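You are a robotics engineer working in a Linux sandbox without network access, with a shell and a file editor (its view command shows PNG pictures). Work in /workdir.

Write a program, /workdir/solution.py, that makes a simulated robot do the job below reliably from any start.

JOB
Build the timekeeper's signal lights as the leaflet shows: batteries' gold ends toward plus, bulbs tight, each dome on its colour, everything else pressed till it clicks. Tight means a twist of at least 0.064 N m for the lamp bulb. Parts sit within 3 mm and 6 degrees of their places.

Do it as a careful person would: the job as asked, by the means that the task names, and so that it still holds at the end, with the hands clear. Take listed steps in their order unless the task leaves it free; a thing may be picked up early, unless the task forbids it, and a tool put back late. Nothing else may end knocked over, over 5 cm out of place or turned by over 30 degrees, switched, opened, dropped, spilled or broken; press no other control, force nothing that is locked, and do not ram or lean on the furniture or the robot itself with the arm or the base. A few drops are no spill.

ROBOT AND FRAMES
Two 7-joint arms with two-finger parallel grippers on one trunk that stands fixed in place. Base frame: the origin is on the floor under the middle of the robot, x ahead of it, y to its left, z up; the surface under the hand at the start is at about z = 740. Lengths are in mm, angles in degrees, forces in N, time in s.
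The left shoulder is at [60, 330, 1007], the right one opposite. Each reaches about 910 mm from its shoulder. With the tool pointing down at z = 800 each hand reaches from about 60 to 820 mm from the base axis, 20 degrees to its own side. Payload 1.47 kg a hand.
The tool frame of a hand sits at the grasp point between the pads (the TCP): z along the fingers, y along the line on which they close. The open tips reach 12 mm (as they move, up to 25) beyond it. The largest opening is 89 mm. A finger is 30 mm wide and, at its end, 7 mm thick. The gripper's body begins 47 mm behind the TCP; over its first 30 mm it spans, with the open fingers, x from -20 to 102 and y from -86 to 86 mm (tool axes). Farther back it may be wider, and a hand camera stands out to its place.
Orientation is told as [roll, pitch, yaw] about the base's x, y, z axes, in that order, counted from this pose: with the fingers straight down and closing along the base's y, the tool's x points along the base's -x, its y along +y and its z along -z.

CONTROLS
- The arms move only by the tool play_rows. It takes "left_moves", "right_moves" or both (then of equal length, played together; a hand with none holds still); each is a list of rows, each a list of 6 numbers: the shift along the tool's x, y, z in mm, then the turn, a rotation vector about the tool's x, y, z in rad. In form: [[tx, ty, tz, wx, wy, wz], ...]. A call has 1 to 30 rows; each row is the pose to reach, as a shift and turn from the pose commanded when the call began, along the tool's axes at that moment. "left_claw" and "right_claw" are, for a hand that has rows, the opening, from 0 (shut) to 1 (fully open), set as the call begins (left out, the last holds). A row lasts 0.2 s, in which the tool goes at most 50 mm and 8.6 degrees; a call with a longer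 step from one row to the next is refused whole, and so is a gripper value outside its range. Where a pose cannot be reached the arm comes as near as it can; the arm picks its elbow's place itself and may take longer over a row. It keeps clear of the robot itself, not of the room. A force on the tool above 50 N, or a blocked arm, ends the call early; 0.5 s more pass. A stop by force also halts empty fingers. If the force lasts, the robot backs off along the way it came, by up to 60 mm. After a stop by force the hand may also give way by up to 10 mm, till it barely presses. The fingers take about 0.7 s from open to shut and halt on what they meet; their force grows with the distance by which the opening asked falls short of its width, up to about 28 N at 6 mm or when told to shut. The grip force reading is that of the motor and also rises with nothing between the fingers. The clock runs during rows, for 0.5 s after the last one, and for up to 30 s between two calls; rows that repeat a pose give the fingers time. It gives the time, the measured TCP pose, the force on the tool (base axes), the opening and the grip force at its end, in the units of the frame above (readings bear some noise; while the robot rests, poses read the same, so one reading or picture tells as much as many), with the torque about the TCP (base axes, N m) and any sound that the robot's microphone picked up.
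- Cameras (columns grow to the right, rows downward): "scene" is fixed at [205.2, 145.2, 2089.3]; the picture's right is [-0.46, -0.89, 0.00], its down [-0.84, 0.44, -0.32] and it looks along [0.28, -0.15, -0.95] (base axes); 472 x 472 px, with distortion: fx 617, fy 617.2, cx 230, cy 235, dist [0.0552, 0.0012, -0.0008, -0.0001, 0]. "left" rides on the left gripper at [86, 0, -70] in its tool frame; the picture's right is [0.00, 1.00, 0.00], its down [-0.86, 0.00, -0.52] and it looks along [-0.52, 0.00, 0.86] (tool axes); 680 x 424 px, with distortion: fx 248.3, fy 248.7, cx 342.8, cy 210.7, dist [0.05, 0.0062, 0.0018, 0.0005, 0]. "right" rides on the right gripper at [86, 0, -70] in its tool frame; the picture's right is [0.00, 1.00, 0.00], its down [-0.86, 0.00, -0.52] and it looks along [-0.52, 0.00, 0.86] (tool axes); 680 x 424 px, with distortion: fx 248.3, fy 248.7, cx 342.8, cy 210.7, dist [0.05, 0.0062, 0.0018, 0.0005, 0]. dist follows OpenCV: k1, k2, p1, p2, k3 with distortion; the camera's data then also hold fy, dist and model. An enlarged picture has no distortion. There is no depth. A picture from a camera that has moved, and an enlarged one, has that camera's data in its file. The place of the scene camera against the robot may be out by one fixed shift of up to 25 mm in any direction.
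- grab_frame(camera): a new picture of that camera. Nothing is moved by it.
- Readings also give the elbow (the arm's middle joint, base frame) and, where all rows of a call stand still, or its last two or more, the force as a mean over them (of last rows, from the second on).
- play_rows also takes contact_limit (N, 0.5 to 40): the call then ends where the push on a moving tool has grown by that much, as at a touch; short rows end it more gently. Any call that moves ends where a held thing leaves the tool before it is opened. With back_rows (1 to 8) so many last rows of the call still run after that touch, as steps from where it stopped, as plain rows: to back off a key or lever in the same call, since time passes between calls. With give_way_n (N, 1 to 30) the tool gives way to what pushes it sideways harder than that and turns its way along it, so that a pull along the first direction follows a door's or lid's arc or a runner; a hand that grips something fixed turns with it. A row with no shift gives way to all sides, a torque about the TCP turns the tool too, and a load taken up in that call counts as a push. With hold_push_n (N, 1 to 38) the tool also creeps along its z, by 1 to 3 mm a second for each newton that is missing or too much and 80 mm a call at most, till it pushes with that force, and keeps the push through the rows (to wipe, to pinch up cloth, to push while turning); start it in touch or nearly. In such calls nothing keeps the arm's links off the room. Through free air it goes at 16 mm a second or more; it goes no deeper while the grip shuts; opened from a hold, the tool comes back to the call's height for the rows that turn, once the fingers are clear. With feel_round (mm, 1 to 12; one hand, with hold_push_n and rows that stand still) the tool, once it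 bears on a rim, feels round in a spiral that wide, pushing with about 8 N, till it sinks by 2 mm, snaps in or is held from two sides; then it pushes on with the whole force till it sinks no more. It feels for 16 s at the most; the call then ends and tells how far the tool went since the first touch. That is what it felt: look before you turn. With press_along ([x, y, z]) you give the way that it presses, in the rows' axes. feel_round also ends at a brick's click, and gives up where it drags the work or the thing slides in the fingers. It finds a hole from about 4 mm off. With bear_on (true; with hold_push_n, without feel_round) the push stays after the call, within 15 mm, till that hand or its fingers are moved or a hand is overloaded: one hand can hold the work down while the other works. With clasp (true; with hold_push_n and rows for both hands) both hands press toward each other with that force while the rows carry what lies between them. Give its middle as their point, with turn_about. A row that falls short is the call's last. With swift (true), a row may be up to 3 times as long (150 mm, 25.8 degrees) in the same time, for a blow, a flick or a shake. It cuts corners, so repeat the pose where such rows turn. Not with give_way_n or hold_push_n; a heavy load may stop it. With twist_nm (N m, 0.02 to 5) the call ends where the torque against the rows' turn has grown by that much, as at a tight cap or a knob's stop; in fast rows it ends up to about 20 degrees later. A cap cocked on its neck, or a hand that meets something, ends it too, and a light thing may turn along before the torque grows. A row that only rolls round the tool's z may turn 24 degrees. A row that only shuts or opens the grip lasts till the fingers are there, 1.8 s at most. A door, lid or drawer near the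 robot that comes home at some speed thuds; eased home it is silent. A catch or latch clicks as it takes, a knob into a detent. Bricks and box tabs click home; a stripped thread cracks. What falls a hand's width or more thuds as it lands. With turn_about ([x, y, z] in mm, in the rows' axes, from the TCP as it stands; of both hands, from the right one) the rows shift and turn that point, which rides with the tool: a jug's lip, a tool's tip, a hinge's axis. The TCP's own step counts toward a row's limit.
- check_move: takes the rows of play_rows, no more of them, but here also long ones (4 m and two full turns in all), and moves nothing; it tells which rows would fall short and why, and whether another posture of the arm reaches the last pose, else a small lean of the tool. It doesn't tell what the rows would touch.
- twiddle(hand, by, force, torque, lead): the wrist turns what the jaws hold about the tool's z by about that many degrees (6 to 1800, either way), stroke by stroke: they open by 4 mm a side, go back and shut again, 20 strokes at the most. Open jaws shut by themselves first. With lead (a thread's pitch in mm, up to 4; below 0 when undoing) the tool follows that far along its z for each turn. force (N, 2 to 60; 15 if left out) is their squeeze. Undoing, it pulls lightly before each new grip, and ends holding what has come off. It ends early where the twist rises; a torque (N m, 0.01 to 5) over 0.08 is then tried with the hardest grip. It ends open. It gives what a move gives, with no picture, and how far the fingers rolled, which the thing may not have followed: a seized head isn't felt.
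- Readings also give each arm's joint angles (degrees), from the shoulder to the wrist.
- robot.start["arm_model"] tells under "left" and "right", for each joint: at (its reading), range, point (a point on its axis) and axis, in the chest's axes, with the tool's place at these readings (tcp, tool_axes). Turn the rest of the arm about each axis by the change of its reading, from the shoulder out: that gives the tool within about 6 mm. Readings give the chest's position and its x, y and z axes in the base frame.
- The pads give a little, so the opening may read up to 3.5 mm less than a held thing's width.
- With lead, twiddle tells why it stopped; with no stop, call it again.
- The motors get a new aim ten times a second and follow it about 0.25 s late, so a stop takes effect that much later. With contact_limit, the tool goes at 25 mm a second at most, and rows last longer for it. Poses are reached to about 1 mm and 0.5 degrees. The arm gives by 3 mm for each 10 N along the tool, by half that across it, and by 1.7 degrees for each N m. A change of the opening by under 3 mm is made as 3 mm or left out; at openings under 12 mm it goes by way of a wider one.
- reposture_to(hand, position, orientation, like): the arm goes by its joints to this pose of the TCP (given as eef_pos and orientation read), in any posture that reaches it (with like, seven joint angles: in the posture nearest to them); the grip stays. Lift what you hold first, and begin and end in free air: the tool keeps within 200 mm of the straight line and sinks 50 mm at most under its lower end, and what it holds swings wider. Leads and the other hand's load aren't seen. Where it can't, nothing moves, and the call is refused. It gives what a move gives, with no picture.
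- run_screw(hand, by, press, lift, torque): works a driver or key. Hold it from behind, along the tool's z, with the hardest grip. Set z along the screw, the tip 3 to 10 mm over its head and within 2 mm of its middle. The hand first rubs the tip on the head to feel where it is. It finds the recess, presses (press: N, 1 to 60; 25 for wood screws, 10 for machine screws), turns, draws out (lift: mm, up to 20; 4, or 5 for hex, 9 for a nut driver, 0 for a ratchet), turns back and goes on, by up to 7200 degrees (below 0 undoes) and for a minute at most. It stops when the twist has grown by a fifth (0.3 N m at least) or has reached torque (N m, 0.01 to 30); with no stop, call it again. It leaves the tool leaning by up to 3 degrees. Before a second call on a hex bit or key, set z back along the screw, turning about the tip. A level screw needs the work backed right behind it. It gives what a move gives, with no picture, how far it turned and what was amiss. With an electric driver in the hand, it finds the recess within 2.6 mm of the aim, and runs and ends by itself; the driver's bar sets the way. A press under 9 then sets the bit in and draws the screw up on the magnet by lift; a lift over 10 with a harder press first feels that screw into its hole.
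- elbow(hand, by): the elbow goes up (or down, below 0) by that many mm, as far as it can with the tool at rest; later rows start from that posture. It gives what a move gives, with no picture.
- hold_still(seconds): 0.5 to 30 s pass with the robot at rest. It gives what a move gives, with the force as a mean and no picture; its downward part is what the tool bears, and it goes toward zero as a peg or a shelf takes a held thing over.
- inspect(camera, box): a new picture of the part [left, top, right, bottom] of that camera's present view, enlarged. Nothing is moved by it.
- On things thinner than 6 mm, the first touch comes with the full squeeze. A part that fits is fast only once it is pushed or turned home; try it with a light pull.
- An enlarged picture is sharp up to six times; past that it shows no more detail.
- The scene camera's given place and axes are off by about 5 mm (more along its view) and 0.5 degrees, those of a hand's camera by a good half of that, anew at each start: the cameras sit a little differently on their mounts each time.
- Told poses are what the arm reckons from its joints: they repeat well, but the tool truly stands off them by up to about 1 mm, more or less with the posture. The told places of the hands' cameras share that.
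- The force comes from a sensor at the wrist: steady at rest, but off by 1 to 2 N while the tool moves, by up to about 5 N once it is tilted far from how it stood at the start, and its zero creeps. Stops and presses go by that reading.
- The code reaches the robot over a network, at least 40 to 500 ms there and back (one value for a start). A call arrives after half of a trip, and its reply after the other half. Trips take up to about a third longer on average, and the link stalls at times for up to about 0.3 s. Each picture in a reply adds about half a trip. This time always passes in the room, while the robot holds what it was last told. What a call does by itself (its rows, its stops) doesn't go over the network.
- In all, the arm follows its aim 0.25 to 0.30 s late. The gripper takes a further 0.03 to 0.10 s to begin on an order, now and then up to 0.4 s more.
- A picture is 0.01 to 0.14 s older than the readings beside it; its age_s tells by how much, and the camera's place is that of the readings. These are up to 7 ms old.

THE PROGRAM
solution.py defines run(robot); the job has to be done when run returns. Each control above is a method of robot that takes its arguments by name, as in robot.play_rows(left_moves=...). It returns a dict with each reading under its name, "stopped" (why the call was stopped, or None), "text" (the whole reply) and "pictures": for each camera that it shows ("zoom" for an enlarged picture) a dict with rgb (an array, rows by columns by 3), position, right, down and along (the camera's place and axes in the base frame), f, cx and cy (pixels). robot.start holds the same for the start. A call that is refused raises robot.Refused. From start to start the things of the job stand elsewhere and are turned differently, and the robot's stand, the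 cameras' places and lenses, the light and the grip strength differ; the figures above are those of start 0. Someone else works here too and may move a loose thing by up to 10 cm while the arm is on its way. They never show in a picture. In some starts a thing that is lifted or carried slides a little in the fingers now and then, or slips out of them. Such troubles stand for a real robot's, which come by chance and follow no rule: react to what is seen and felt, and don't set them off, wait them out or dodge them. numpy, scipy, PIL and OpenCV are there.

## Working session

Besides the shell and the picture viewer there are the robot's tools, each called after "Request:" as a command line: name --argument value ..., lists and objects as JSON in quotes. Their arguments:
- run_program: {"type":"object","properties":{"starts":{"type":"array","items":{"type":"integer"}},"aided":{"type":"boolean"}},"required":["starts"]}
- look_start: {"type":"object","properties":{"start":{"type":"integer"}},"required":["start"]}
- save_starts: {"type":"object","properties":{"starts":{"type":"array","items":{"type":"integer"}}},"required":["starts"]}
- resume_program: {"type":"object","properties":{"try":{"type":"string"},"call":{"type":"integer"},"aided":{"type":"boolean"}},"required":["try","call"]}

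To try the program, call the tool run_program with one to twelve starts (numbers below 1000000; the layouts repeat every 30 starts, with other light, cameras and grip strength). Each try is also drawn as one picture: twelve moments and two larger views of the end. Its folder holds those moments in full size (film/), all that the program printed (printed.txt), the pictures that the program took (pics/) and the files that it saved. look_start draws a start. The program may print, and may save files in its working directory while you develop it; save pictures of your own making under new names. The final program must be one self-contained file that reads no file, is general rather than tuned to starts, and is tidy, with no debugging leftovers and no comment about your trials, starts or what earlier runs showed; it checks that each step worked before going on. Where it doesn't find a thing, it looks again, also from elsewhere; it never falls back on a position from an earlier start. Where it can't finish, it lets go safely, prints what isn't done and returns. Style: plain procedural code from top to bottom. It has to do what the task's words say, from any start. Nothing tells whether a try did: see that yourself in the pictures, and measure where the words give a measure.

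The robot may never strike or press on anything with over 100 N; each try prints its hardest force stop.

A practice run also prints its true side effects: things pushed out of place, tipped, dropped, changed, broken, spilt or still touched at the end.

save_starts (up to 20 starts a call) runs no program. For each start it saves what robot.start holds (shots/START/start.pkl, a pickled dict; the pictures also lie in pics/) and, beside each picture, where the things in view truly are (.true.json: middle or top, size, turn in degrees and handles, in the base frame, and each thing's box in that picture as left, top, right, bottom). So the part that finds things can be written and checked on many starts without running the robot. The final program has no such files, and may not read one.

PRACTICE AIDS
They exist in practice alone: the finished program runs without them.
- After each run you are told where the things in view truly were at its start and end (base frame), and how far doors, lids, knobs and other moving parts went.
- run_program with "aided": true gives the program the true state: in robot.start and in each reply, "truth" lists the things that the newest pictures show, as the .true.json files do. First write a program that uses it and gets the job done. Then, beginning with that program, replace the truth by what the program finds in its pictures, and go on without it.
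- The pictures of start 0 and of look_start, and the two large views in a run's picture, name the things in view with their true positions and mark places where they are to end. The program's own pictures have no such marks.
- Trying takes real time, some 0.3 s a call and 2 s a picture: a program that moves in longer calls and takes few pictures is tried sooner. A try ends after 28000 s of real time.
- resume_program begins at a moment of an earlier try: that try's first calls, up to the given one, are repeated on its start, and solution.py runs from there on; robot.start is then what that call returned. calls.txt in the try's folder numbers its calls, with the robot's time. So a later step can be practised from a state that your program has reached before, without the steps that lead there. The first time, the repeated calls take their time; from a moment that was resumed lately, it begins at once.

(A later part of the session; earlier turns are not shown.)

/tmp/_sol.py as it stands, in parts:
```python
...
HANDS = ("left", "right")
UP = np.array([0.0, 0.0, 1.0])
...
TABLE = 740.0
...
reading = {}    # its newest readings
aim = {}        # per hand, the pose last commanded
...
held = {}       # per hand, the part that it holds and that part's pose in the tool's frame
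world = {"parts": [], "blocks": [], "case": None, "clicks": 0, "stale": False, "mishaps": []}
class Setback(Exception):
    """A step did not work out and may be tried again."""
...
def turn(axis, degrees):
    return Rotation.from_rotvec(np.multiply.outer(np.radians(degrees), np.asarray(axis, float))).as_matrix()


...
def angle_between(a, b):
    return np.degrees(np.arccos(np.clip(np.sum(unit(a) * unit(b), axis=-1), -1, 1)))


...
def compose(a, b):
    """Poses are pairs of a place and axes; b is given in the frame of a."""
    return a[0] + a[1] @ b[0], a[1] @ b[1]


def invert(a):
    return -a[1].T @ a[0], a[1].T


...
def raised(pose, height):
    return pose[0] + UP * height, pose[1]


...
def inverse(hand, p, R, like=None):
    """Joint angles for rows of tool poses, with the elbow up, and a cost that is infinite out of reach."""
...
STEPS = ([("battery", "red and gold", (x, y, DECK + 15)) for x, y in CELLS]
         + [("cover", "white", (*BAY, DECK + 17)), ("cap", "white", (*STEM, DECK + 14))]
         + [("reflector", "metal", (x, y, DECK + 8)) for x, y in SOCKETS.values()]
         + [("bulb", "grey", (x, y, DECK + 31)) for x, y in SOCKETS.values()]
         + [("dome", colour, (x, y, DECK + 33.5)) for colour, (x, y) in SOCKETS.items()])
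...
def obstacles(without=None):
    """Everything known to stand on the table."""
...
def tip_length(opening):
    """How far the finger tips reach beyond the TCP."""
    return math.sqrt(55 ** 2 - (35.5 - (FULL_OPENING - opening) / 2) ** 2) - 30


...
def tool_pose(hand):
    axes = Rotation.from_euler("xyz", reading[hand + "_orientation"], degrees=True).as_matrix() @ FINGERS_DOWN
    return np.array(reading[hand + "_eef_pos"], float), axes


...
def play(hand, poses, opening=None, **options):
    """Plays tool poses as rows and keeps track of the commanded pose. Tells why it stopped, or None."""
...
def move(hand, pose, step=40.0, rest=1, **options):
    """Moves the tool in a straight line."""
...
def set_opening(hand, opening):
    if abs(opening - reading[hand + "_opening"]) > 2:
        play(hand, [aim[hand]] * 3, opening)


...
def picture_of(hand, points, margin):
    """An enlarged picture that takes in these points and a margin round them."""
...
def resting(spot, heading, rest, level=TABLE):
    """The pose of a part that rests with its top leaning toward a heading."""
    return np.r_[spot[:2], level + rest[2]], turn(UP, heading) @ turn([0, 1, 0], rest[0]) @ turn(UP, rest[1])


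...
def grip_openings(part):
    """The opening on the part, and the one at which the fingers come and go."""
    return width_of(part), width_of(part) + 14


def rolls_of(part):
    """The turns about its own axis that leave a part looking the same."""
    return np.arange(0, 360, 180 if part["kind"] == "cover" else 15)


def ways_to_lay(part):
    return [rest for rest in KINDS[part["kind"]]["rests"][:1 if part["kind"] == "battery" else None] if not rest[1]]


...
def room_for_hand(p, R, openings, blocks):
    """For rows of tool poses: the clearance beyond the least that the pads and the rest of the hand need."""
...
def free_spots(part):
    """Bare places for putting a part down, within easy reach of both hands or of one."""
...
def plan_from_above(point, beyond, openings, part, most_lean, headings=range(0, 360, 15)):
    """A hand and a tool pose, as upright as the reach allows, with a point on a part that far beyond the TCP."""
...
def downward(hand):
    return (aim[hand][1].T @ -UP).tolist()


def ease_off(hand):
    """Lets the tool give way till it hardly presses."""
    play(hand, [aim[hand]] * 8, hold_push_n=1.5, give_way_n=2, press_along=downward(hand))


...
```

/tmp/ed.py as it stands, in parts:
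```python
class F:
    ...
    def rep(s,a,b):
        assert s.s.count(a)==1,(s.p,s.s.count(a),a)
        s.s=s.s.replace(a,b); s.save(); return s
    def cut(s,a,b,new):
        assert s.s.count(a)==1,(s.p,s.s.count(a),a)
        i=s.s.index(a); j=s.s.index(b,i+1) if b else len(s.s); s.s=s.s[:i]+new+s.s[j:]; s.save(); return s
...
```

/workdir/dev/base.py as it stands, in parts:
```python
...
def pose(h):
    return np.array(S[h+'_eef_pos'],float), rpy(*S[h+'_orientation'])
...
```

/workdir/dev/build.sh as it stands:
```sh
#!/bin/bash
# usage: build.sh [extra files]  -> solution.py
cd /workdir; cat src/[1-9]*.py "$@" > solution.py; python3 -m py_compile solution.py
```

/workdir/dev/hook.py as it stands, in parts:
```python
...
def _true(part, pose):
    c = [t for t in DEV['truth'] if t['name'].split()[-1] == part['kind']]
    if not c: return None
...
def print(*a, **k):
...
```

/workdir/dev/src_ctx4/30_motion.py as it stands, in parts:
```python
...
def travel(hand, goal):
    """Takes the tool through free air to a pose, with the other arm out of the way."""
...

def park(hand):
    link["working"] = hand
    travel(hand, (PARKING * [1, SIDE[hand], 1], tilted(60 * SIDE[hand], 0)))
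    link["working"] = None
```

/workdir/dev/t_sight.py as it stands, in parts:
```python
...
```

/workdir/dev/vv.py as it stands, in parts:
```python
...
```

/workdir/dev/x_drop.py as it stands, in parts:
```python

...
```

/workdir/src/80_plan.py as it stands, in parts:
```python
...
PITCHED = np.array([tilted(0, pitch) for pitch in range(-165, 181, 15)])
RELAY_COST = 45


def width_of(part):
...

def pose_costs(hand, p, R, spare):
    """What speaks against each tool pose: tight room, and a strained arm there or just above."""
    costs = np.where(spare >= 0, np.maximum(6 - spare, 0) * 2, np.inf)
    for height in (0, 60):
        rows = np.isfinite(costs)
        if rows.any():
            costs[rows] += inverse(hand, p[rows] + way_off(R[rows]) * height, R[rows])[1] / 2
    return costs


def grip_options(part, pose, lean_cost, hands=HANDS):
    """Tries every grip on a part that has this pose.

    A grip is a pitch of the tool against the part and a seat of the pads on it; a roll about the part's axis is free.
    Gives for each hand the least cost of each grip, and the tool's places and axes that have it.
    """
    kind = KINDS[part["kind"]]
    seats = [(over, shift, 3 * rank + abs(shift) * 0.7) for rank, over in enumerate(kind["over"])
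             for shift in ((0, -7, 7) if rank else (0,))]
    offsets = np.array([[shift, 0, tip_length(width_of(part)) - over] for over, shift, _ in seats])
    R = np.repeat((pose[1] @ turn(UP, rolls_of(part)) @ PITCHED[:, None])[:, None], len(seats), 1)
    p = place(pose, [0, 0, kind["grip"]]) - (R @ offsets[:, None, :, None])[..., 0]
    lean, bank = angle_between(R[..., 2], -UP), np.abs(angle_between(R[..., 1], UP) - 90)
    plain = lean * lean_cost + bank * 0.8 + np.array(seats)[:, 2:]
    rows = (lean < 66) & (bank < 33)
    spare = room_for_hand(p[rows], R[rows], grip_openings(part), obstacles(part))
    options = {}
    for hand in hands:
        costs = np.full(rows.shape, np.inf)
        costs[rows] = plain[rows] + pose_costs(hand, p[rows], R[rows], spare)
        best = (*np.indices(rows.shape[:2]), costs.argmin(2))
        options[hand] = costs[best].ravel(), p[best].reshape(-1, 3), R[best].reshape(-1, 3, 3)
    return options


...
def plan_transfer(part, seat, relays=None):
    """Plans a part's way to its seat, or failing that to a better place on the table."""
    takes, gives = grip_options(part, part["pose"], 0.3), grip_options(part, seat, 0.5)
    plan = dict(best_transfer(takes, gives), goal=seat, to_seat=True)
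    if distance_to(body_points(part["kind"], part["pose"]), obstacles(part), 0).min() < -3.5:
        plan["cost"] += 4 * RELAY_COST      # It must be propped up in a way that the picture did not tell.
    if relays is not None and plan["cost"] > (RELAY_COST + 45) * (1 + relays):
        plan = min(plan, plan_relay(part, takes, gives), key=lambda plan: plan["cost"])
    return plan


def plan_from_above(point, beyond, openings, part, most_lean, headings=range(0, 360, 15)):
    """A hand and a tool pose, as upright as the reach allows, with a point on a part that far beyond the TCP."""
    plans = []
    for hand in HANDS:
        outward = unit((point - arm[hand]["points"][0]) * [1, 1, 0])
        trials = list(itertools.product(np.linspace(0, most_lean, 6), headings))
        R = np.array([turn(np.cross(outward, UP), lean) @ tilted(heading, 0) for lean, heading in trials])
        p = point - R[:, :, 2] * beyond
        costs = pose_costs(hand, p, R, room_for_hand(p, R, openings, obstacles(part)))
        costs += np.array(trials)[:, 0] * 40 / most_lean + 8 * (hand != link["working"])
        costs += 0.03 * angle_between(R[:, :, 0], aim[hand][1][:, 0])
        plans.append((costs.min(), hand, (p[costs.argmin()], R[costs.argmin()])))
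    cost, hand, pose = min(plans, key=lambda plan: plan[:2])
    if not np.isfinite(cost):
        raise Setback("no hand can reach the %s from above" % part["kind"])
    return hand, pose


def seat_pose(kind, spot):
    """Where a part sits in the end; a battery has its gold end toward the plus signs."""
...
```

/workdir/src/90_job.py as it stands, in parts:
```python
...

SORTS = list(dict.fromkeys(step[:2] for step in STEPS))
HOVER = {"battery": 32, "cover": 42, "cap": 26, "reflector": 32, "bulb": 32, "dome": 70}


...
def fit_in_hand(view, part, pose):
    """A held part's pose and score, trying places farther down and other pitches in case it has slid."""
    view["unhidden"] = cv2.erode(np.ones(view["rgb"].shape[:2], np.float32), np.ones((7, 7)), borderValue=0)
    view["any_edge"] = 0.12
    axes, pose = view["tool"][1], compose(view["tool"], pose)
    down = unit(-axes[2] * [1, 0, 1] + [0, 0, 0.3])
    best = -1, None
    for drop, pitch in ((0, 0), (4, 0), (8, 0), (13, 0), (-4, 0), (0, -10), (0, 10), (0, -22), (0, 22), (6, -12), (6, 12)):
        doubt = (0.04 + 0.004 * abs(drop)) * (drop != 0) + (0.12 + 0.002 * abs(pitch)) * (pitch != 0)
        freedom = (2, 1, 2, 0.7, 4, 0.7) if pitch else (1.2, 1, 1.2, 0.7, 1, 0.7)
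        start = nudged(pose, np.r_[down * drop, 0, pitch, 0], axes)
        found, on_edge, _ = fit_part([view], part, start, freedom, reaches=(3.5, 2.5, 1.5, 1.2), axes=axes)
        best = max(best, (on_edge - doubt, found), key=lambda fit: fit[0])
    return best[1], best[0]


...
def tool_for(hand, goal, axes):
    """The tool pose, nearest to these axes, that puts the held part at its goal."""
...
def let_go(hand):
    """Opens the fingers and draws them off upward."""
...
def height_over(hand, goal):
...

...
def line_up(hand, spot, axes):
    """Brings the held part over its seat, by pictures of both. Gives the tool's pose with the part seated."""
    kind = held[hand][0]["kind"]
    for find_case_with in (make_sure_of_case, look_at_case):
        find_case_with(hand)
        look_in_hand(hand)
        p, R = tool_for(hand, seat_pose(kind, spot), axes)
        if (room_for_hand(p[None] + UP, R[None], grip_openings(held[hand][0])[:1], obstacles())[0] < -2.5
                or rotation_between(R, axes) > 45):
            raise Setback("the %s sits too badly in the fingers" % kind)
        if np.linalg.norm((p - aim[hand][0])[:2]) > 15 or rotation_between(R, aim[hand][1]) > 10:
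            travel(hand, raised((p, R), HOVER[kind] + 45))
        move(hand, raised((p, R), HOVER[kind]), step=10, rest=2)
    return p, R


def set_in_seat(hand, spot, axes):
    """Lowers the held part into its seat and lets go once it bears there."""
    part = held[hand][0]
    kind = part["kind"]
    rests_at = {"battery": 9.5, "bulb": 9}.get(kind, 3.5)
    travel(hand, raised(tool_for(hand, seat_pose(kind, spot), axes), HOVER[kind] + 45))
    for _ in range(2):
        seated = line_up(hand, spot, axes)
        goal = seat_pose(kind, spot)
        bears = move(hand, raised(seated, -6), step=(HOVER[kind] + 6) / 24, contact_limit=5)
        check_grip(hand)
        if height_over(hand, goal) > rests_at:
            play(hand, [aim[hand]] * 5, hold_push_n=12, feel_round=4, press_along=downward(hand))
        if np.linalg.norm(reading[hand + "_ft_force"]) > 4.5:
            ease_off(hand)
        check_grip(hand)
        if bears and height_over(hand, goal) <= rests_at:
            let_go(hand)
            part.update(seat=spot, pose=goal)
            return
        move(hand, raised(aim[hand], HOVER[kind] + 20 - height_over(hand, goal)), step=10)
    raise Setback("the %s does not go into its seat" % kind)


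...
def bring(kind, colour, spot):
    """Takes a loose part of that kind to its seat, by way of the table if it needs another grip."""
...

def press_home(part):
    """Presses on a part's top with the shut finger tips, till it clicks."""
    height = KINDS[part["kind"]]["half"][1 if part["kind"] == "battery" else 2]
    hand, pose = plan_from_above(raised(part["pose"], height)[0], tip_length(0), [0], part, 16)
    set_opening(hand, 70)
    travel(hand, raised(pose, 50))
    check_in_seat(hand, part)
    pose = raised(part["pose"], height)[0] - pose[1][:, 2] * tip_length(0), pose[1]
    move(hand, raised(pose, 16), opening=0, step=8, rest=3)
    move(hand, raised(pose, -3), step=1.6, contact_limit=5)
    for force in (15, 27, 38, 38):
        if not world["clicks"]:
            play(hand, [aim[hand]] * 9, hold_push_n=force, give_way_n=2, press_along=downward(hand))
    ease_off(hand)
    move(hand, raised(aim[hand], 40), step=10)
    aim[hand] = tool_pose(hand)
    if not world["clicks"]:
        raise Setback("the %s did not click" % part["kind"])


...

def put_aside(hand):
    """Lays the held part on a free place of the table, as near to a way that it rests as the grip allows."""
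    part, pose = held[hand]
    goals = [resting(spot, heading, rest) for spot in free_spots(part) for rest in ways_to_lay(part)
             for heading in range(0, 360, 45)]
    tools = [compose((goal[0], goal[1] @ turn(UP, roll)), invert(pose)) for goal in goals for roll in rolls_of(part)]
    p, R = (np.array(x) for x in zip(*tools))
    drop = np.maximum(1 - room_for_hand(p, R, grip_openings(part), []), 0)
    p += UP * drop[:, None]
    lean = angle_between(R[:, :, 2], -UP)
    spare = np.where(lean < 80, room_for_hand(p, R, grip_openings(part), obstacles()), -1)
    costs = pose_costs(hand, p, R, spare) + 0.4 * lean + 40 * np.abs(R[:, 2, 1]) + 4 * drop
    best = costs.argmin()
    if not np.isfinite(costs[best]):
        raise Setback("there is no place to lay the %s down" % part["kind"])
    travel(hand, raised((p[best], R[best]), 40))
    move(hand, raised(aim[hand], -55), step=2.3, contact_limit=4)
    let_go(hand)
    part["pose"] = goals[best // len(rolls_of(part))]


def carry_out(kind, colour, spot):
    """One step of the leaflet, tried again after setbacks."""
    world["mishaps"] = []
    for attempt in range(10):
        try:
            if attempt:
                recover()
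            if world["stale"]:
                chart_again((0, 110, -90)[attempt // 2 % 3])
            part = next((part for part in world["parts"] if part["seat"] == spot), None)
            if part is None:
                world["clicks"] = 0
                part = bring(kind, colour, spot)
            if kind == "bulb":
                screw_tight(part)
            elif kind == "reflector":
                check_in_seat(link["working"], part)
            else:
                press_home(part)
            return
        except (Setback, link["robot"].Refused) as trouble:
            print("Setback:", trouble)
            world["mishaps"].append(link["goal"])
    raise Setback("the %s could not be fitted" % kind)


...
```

```bash
cd /workdir; cp -r src dev/src_ctx5; cat > /tmp/e.py <<'E'
exec(open('/workdir/dev/ed.py').read())
f=F('src/30_motion.py')
f.rep('''def park(hand):''','''def travel_above(hand, pose, highest, lowest):
    """Takes the tool above a pose, as high as the arm's reach allows between these two heights."""
    heights = np.linspace(highest, lowest, 4)
    _, costs = inverse(hand, pose[0] + heights[:, None] * UP, np.tile(pose[1], (4, 1, 1)))
    travel(hand, raised(pose, heights[np.isfinite(costs).argmax()]))


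def park(hand):''')
f=F('src/80_plan.py')
f.rep('''def pose_costs(hand, p, R, spare):
    """What speaks against each tool pose: tight room, and a strained arm there or just above."""
    costs = np.where(spare >= 0, np.maximum(6 - spare, 0) * 2, np.inf)
    for height in (0, 60):''','''def pose_costs(hand, p, R, spare, above=60):
    """What speaks against each tool pose: tight room, and a strained arm there or that far above."""
    costs = np.where(spare >= 0, np.maximum(6 - spare, 0) * 2, np.inf)
    for height in (0, above):''')
f.rep('''def grip_options(part, pose, lean_cost, hands=HANDS):''','''def grip_options(part, pose, lean_cost, above=60):''')
f.rep('''    for hand in hands:
        costs = np.full(rows.shape, np.inf)
        costs[rows] = plain[rows] + pose_costs(hand, p[rows], R[rows], spare)''','''    for hand in HANDS:
        costs = np.full(rows.shape, np.inf)
        costs[rows] = plain[rows] + pose_costs(hand, p[rows], R[rows], spare, above)''')
f.rep('''    takes, gives = grip_options(part, part["pose"], 0.3), grip_options(part, seat, 0.5)
''','''    takes, gives = grip_options(part, part["pose"], 0.3), grip_options(part, seat, 0.5, HOVER[part["kind"]] + 30)
''')
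f.rep('''RELAY_COST = 45
''','''RELAY_COST = 45
HOVER = {"battery": 32, "cover": 42, "cap": 26, "reflector": 32, "bulb": 32, "dome": 70}    # clear over the seat
''')
f=F('src/90_job.py')
f.rep('''HOVER = {"battery": 32, "cover": 42, "cap": 26, "reflector": 32, "bulb": 32, "dome": 70}
''','')
f.rep('''SORTS = list(dict.fromkeys(step[:2] for step in STEPS))
''','')
f.rep('''            travel(hand, raised((p, R), HOVER[kind] + 45))
''','''            travel_above(hand, (p, R), HOVER[kind] + 45, HOVER[kind])
''')
f.rep('''    rests_at = {"battery": 9.5, "bulb": 9}.get(kind, 3.5)
    travel(hand, raised(tool_for(hand, seat_pose(kind, spot), axes), HOVER[kind] + 45))
''','''    usual, highest = {"battery": (9.5, 11.5), "bulb": (8.5, 10.5)}.get(kind, (3.5, 3.5))
    travel_above(hand, tool_for(hand, seat_pose(kind, spot), axes), HOVER[kind] + 45, HOVER[kind])
''')
f.rep("if height_over(hand, goal) > rests_at:","if height_over(hand, goal) > usual:")
f.rep("if bears and height_over(hand, goal) <= rests_at:","if bears and height_over(hand, goal) <= highest:")
f.rep("(0.12 + 0.002 * abs(pitch))","(0.09 + 0.007 * abs(pitch))")
E
python3 /tmp/e.py; grep -n "SORTS" src/* dev/*.py | cut -c1-120; cat dev/b_hand.py | head -40
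```

```text
dev/t_find.py:2:SORTS=list(dict.fromkeys(s[:2] for s in STEPS))
dev/t_find.py:7:    S=sum([sight(v,SORTS) for v in sv],[]); M=agreed(S); t1=time.time()
dev/t_sight.py:11:        S=[p for lv in(TABLE,DECK) for p in sight(d['view'],[s for s in SORTS if s[0]==kind],lv)]
import sys
args=sys.argv[1:]; sys.argv=sys.argv[:1]
exec(open('/workdir/dev/t_hand.py').read())
import os
from multiprocessing import Pool
def dataset():
    if os.path.exists('/tmp/hand_ds.pkl'): return pickle.load(open('/tmp/hand_ds.pkl','rb'))
    out=[];last=None
    for r,n in hand_views(['014_*','015_*','016_*','018_*']):
        first=not(last and last[0]==r and n-last[1]<=5); last=(r,n)
        if not first: continue
        d=loadv(r,n); v=d['view']; part,pose=d['held'][v['hand']]; t=truth_of(d)
        if t is None or t['tilt']>150: continue
        out.append((r,n,part['kind']))
    pickle.dump(out,open('/tmp/hand_ds.pkl','wb')); return out
def old(view,part,pose):
    tool=view['tool']
    view["unhidden"] = cv2.erode(np.ones(view["rgb"].shape[:2], np.float32), np.ones((7, 7)), borderValue=0)
    fits = [fit_part([view], part, compose(tool, pose), (1.5, 1, 1.5, 0.7, 1.5, 0.7), reaches=(3, 2, 1.2, 1.2), axes=tool[1])]
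    if fits[0][1] < 0.8:
        for pitch in (0, -20, 20):
            start = nudged(compose(tool, pose), np.array([0, 0, 0, 0, pitch, 0]), tool[1])
            slid, on_edge, seen = fit_part([view], part, start, (8, 1, 8, 1.5, 15, 1.5), reaches=(9, 6, 4, 2.5, 1.5, 1.2), axes=tool[1])
            fits.append((slid, on_edge - 0.1, seen))
    return max(fits, key=lambda fit: fit[1])[:2]
def new(view,part,pose): return fit_in_hand(view,part,pose)
def errs(part,est,ref):
    kind=part['kind']; lo=np.array([0,0,-KINDS[kind]['half'][2]*(kind!='battery')])
    e=place(est,lo)-place(ref,lo)
    return np.linalg.norm(e[:2]),e[2],angle_between(est[1][:,2],ref[1][:,2])
def one(job):
    r,n,kind=job; d=loadv(r,n); v=d['view']; part,pose=d['held'][v['hand']]; t=truth_of(d); tool=v['tool']
    rng=np.random.default_rng(n); out=[]
    p=compose(tool,pose); tl=angle_between(p[1][:,2],UP); tl=abs(90-tl) if kind=='battery' else tl
    real=np.linalg.norm(np.array(t['centre'])-p[0])>3.5 or abs(tl-t['tilt'])>6
    ref=p
    f=globals()[args[0]]
    def fresh(): return {k:x for k,x in v.items() if k!='unhidden'}
    est,sc=f(fresh(),part,pose); out.append(('real' if real else 'none',)+errs(part,est,ref)+(sc,))
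    if real: return job,out
```

```bash
cd /workdir; sed -i 's/^S=\[p for/XX/' dev/t_sight.py; sed -i '1a SORTS=list(dict.fromkeys(s[:2] for s in STEPS))' dev/t_sight.py; head -3 dev/t_sight.py; grep STEP runs/021_start17/log.txt; cat > /tmp/x.py <<'E'

RESUME=('021_start17', 5, 5)
_r2 = run
def run(robot):
    _r2(robot)
    part = [p for p in world['parts'] if p['seat'] and p['kind'] == 'reflector'][0]
    hand, pose = plan_from_above(raised(part['pose'], 8)[0], tip_length(27), [27], part, 16)
    set_opening(hand, 27)
    travel(hand, raised(pose, 50))
    picture_of(hand, part['pose'][0], 60); print(_true(part, part['pose']))
    move(hand, raised(pose, 12), step=8)
    move(hand, raised(pose, -6), step=1.2, contact_limit=5)
    print('touch at', tool_pose(hand)[0] - pose[0])
    picture_of(hand, part['pose'][0], 40)
    for force in (15, 27, 38, 38):
        play(hand, [aim[hand]] * 9, hold_push_n=force, give_way_n=2, press_along=downward(hand))
        print(force, tool_pose(hand)[0] - pose[0], reading[hand + '_ft_force'], world['clicks'])
    ease_off(hand)
    move(hand, raised(aim[hand], 40), step=10)
    picture_of(hand, part['pose'][0], 60); print(_true(part, part['pose']))
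E
dev/build.sh dev/hook.py /tmp/x.py
```

```text
__name__='x'
SORTS=list(dict.fromkeys(s[:2] for s in STEPS))
exec(open('/workdir/dev/vv.py').read())
STEP 0 battery red and gold call 31 real 111
STEP 1 battery red and gold call 62 real 163
STEP 2 cover white call 97 real 222
STEP 3 cap white call 130 real 280
STEP 4 reflector metal call 162 real 341
STEP 5 reflector metal call 188 real 391
STEP 6 reflector metal call 213 real 443
STEP 7 bulb grey call 237 real 484
STEP 8 bulb grey call 273 real 609
STEP 9 bulb grey call 311 real 729
STEP 10 dome green call 352 real 849
STEP 11 dome amber call 385 real 902
STEP 12 dome red call 425 real 968
```

Request:
resume_program --try "021_start17" --call 188 --aided true

```text
start 17: the program ran to its end; ended at 342 s after 13 calls; force stops 0; side effects: none; picture: runs/022_start17/film.png
truly, at the start (base frame, mm): signal case middle [574.0, -67.0, 769.0], turned -89.0 degrees; lamp reflector middle [372.0, -363.0, 748.0], turned 25.0 degrees; lamp reflector middle [699.0, -411.0, 748.0], turned -104.0 degrees; lamp reflector middle [453.0, -203.0, 748.0], turned 177.0 degrees; thick battery middle [720.0, 138.0, 753.0], turned 118.0 degrees; thick battery middle [424.0, 132.0, 753.0], turned -88.0 degrees; battery cover middle [607.0, 330.0, 756.0], turned 167.0 degrees; lamp bulb middle [342.0, -209.0, 752.0], turned 132.0 degrees; lamp bulb middle [433.0, -273.0, 752.0], turned -163.0 degrees; lamp bulb middle [528.0, -410.0, 752.0], turned 113.0 degrees; green dome middle [708.0, -119.0, 773.0], turned -177.0 degrees; amber dome middle [727.0, -223.0, 767.0], turned -42.0 degrees; red dome middle [382.0, -72.0, 767.0], turned -41.0 degrees; button cap middle [646.0, 241.0, 750.0], turned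 -29.0 degrees; bulb holder middle [583.0, -257.0, 750.0], turned -90.0 degrees; battery rest middle [548.0, 128.0, 745.0], turned -90.0 degrees
truly, at the end (base frame, mm): signal case middle [574.0, -67.0, 769.0], turned -89.0 degrees; lamp reflector middle [372.0, -363.0, 748.0], turned 25.0 degrees; lamp reflector middle [699.0, -411.0, 748.0], turned -104.0 degrees; lamp reflector middle [607.0, 16.0, 786.0], turned 28.0 degrees; thick battery middle [529.0, -45.0, 793.0], turned -89.0 degrees; thick battery middle [528.0, 9.0, 793.0], turned -90.0 degrees; battery cover middle [529.0, -18.0, 795.0], turned 91.0 degrees; lamp bulb middle [342.0, -209.0, 752.0], turned 132.0 degrees; lamp bulb middle [433.0, -273.0, 752.0], turned -163.0 degrees; lamp bulb middle [528.0, -410.0, 752.0], turned 113.0 degrees; green dome middle [708.0, -119.0, 773.0], turned -177.0 degrees; amber dome middle [727.0, -223.0, 767.0], turned -42.0 degrees; red dome middle [382.0, -72.0, 767.0], turned -41.0 degrees; button cap middle [531.0, -143.0, 792.0], turned -72.0 degrees; battery rest middle [548.0, 128.0, 745.0], turned -90.0 degrees; leaflet middle [898.0, -24.0, 873.0], turned -89.0 degrees
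[0/188] end clock 0 real 242
[0/191] {'name': 'lamp reflector', 'centre': [607.0, 15.0, 786.0], 'size': [41.0, 41.0, 16.0], 'yaw': 28.0, 'tilt': 0, 'foot_top_z': [778.0, 794.0]}
[0/193] touch at [0.1 0.4 0.2]
[0/195] 15 [0.9 1.  0.1] [-4.6, -1.4, 16.3] 0
[0/196] 27 [ 0.4  1.  -0. ] [-0.6, -0.2, 27.1] 0
[0/197] 38 [ 1.1  1.  -0.1] [0.2, -0.4, 37.5] 0
[0/198] 38 [ 1.   1.  -0.1] [0.4, -0.2, 37.3] 0
[0/201] {'name': 'lamp reflector', 'centre': [607.0, 16.0, 786.0], 'size': [41.0, 41.0, 16.0], 'yaw': 28.0, 'tilt': 0, 'foot_top_z': [778.0, 794.0]}
```

```bash
cd /workdir; grep -c travel_above src/*.py; cat > /tmp/e.py <<'E'
exec(open('/workdir/dev/ed.py').read())
f=F('src/90_job.py')
f.rep('''        goal = seat_pose(kind, spot)
        bears = move(''','''        goal, world["clicks"] = seat_pose(kind, spot), 0
        bears = move(''')
f.rep("if height_over(hand, goal) > usual:","if height_over(hand, goal) > usual and not world[\"clicks\"]:")
f.rep("if bears and height_over(hand, goal) <= highest:","if world[\"clicks\"] or (bears and height_over(hand, goal) <= highest):")
f.rep("part.update(seat=spot, pose=goal)","part.update(seat=spot, pose=goal, presses=0)")
f.rep('''    if not world["clicks"]:
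        raise Setback("the %s did not click" % part["kind"])
''','''    if not world["clicks"]:
        part["presses"] += 1
        if part["presses"] > 2:
            part["seat"] = None     # It is to be taken up and set in anew.
        raise Setback("the %s did not click" % part["kind"])
''')
f.cut('def put_aside(hand):','def carry_out(','''def place_aside(hand):
    """A free place for the held part, as near to a way that it rests as the grip allows: its pose and the tool's."""
    part, pose = held[hand]
    goals = [resting(spot, heading, rest) for spot in free_spots(part) for rest in ways_to_lay(part)
             for heading in range(0, 360, 45)]
    if not goals:
        return None
    tools = [compose((goal[0], goal[1] @ turn(UP, roll)), invert(pose)) for goal in goals for roll in rolls_of(part)]
    p, R = (np.array(x) for x in zip(*tools))
    drop = np.maximum(1 - room_for_hand(p, R, grip_openings(part), []), 0)
    p += UP * drop[:, None]
    lean = angle_between(R[:, :, 2], -UP)
    spare = np.where(lean < 80, room_for_hand(p, R, grip_openings(part), obstacles()), -1)
    costs = pose_costs(hand, p, R, spare) + 0.4 * lean + 40 * np.abs(R[:, 2, 1]) + 4 * drop
    best = costs.argmin()
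    return (goals[best // len(rolls_of(part))], (p[best], R[best])) if np.isfinite(costs[best]) else None


def put_aside(hand):
    """Lays the held part gently on a free place or, failing that, right below the hand."""
    part, aside = held[hand][0], place_aside(hand)
    if aside:
        travel(hand, raised(aside[1], 40))
    move(hand, raised(aim[hand], -55 if aside else TABLE - aim[hand][0][2]), step=2.3, contact_limit=4)
    let_go(hand)
    if aside:
        part["pose"] = aside[0]
    else:
        world["stale"] = True


''')
f.rep('''            if part is None:
                world["clicks"] = 0
                part = bring(kind, colour, spot)
''','''            part = part or bring(kind, colour, spot)
''')
f.rep('''            else:
                press_home(part)
''','''            elif not world["clicks"]:
                press_home(part)
''')
E
python3 /tmp/e.py; sed -n '/^def carry_out/,$p' src/90_job.py; cat dev/ed.py
```

```text
src/10_core.py:0
src/20_shapes.py:0
src/30_motion.py:1
src/40_camera.py:0
src/50_outline.py:0
src/60_case.py:0
src/70_find.py:0
src/80_plan.py:0
src/90_job.py:2
def carry_out(kind, colour, spot):
    """One step of the leaflet, tried again after setbacks."""
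    world["mishaps"] = []
    for attempt in range(10):
        try:
            if attempt:
                recover()
            if world["stale"]:
                chart_again((0, 110, -90)[attempt // 2 % 3])
            part = next((part for part in world["parts"] if part["seat"] == spot), None)
            part = part or bring(kind, colour, spot)
            if kind == "bulb":
                screw_tight(part)
            elif kind == "reflector":
                check_in_seat(link["working"], part)
            elif not world["clicks"]:
                press_home(part)
            return
        except (Setback, link["robot"].Refused) as trouble:
            print("Setback:", trouble)
            world["mishaps"].append(link["goal"])
    raise Setback("the %s could not be fitted" % kind)


def run(robot):
    begin(robot)
    left_to_do = list(STEPS)
    try:
        get_bearings()
        while left_to_do:
            carry_out(*left_to_do[0])
            del left_to_do[0]
    except (Setback, robot.Refused) as trouble:
        print("Stopped:", trouble)
        print("Not done:", ", ".join(step[0] for step in left_to_do))
    try:
        recover()
        if link["working"]:
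            park(link["working"])
    except (Setback, robot.Refused) as trouble:
        print("The hand could not be parked:", trouble)
class F:
    def __init__(s,p): s.p='/workdir/'+p; s.s=open(s.p).read()
    def rep(s,a,b):
        assert s.s.count(a)==1,(s.p,s.s.count(a),a)
        s.s=s.s.replace(a,b); s.save(); return s
    def cut(s,a,b,new):
        assert s.s.count(a)==1,(s.p,s.s.count(a),a)
        i=s.s.index(a); j=s.s.index(b,i+1) if b else len(s.s); s.s=s.s[:i]+new+s.s[j:]; s.save(); return s
    def save(s): open(s.p,'w').write(s.s)
```

```bash
cd /workdir; cat > /tmp/x.py <<'E'

DROPS=(3,5,6,10,12,13)
SPECIAL={}
E
dev/build.sh dev/hook.py dev/x_drop.py dev/x_multi.py /tmp/x.py && echo built
```

```text
built
```

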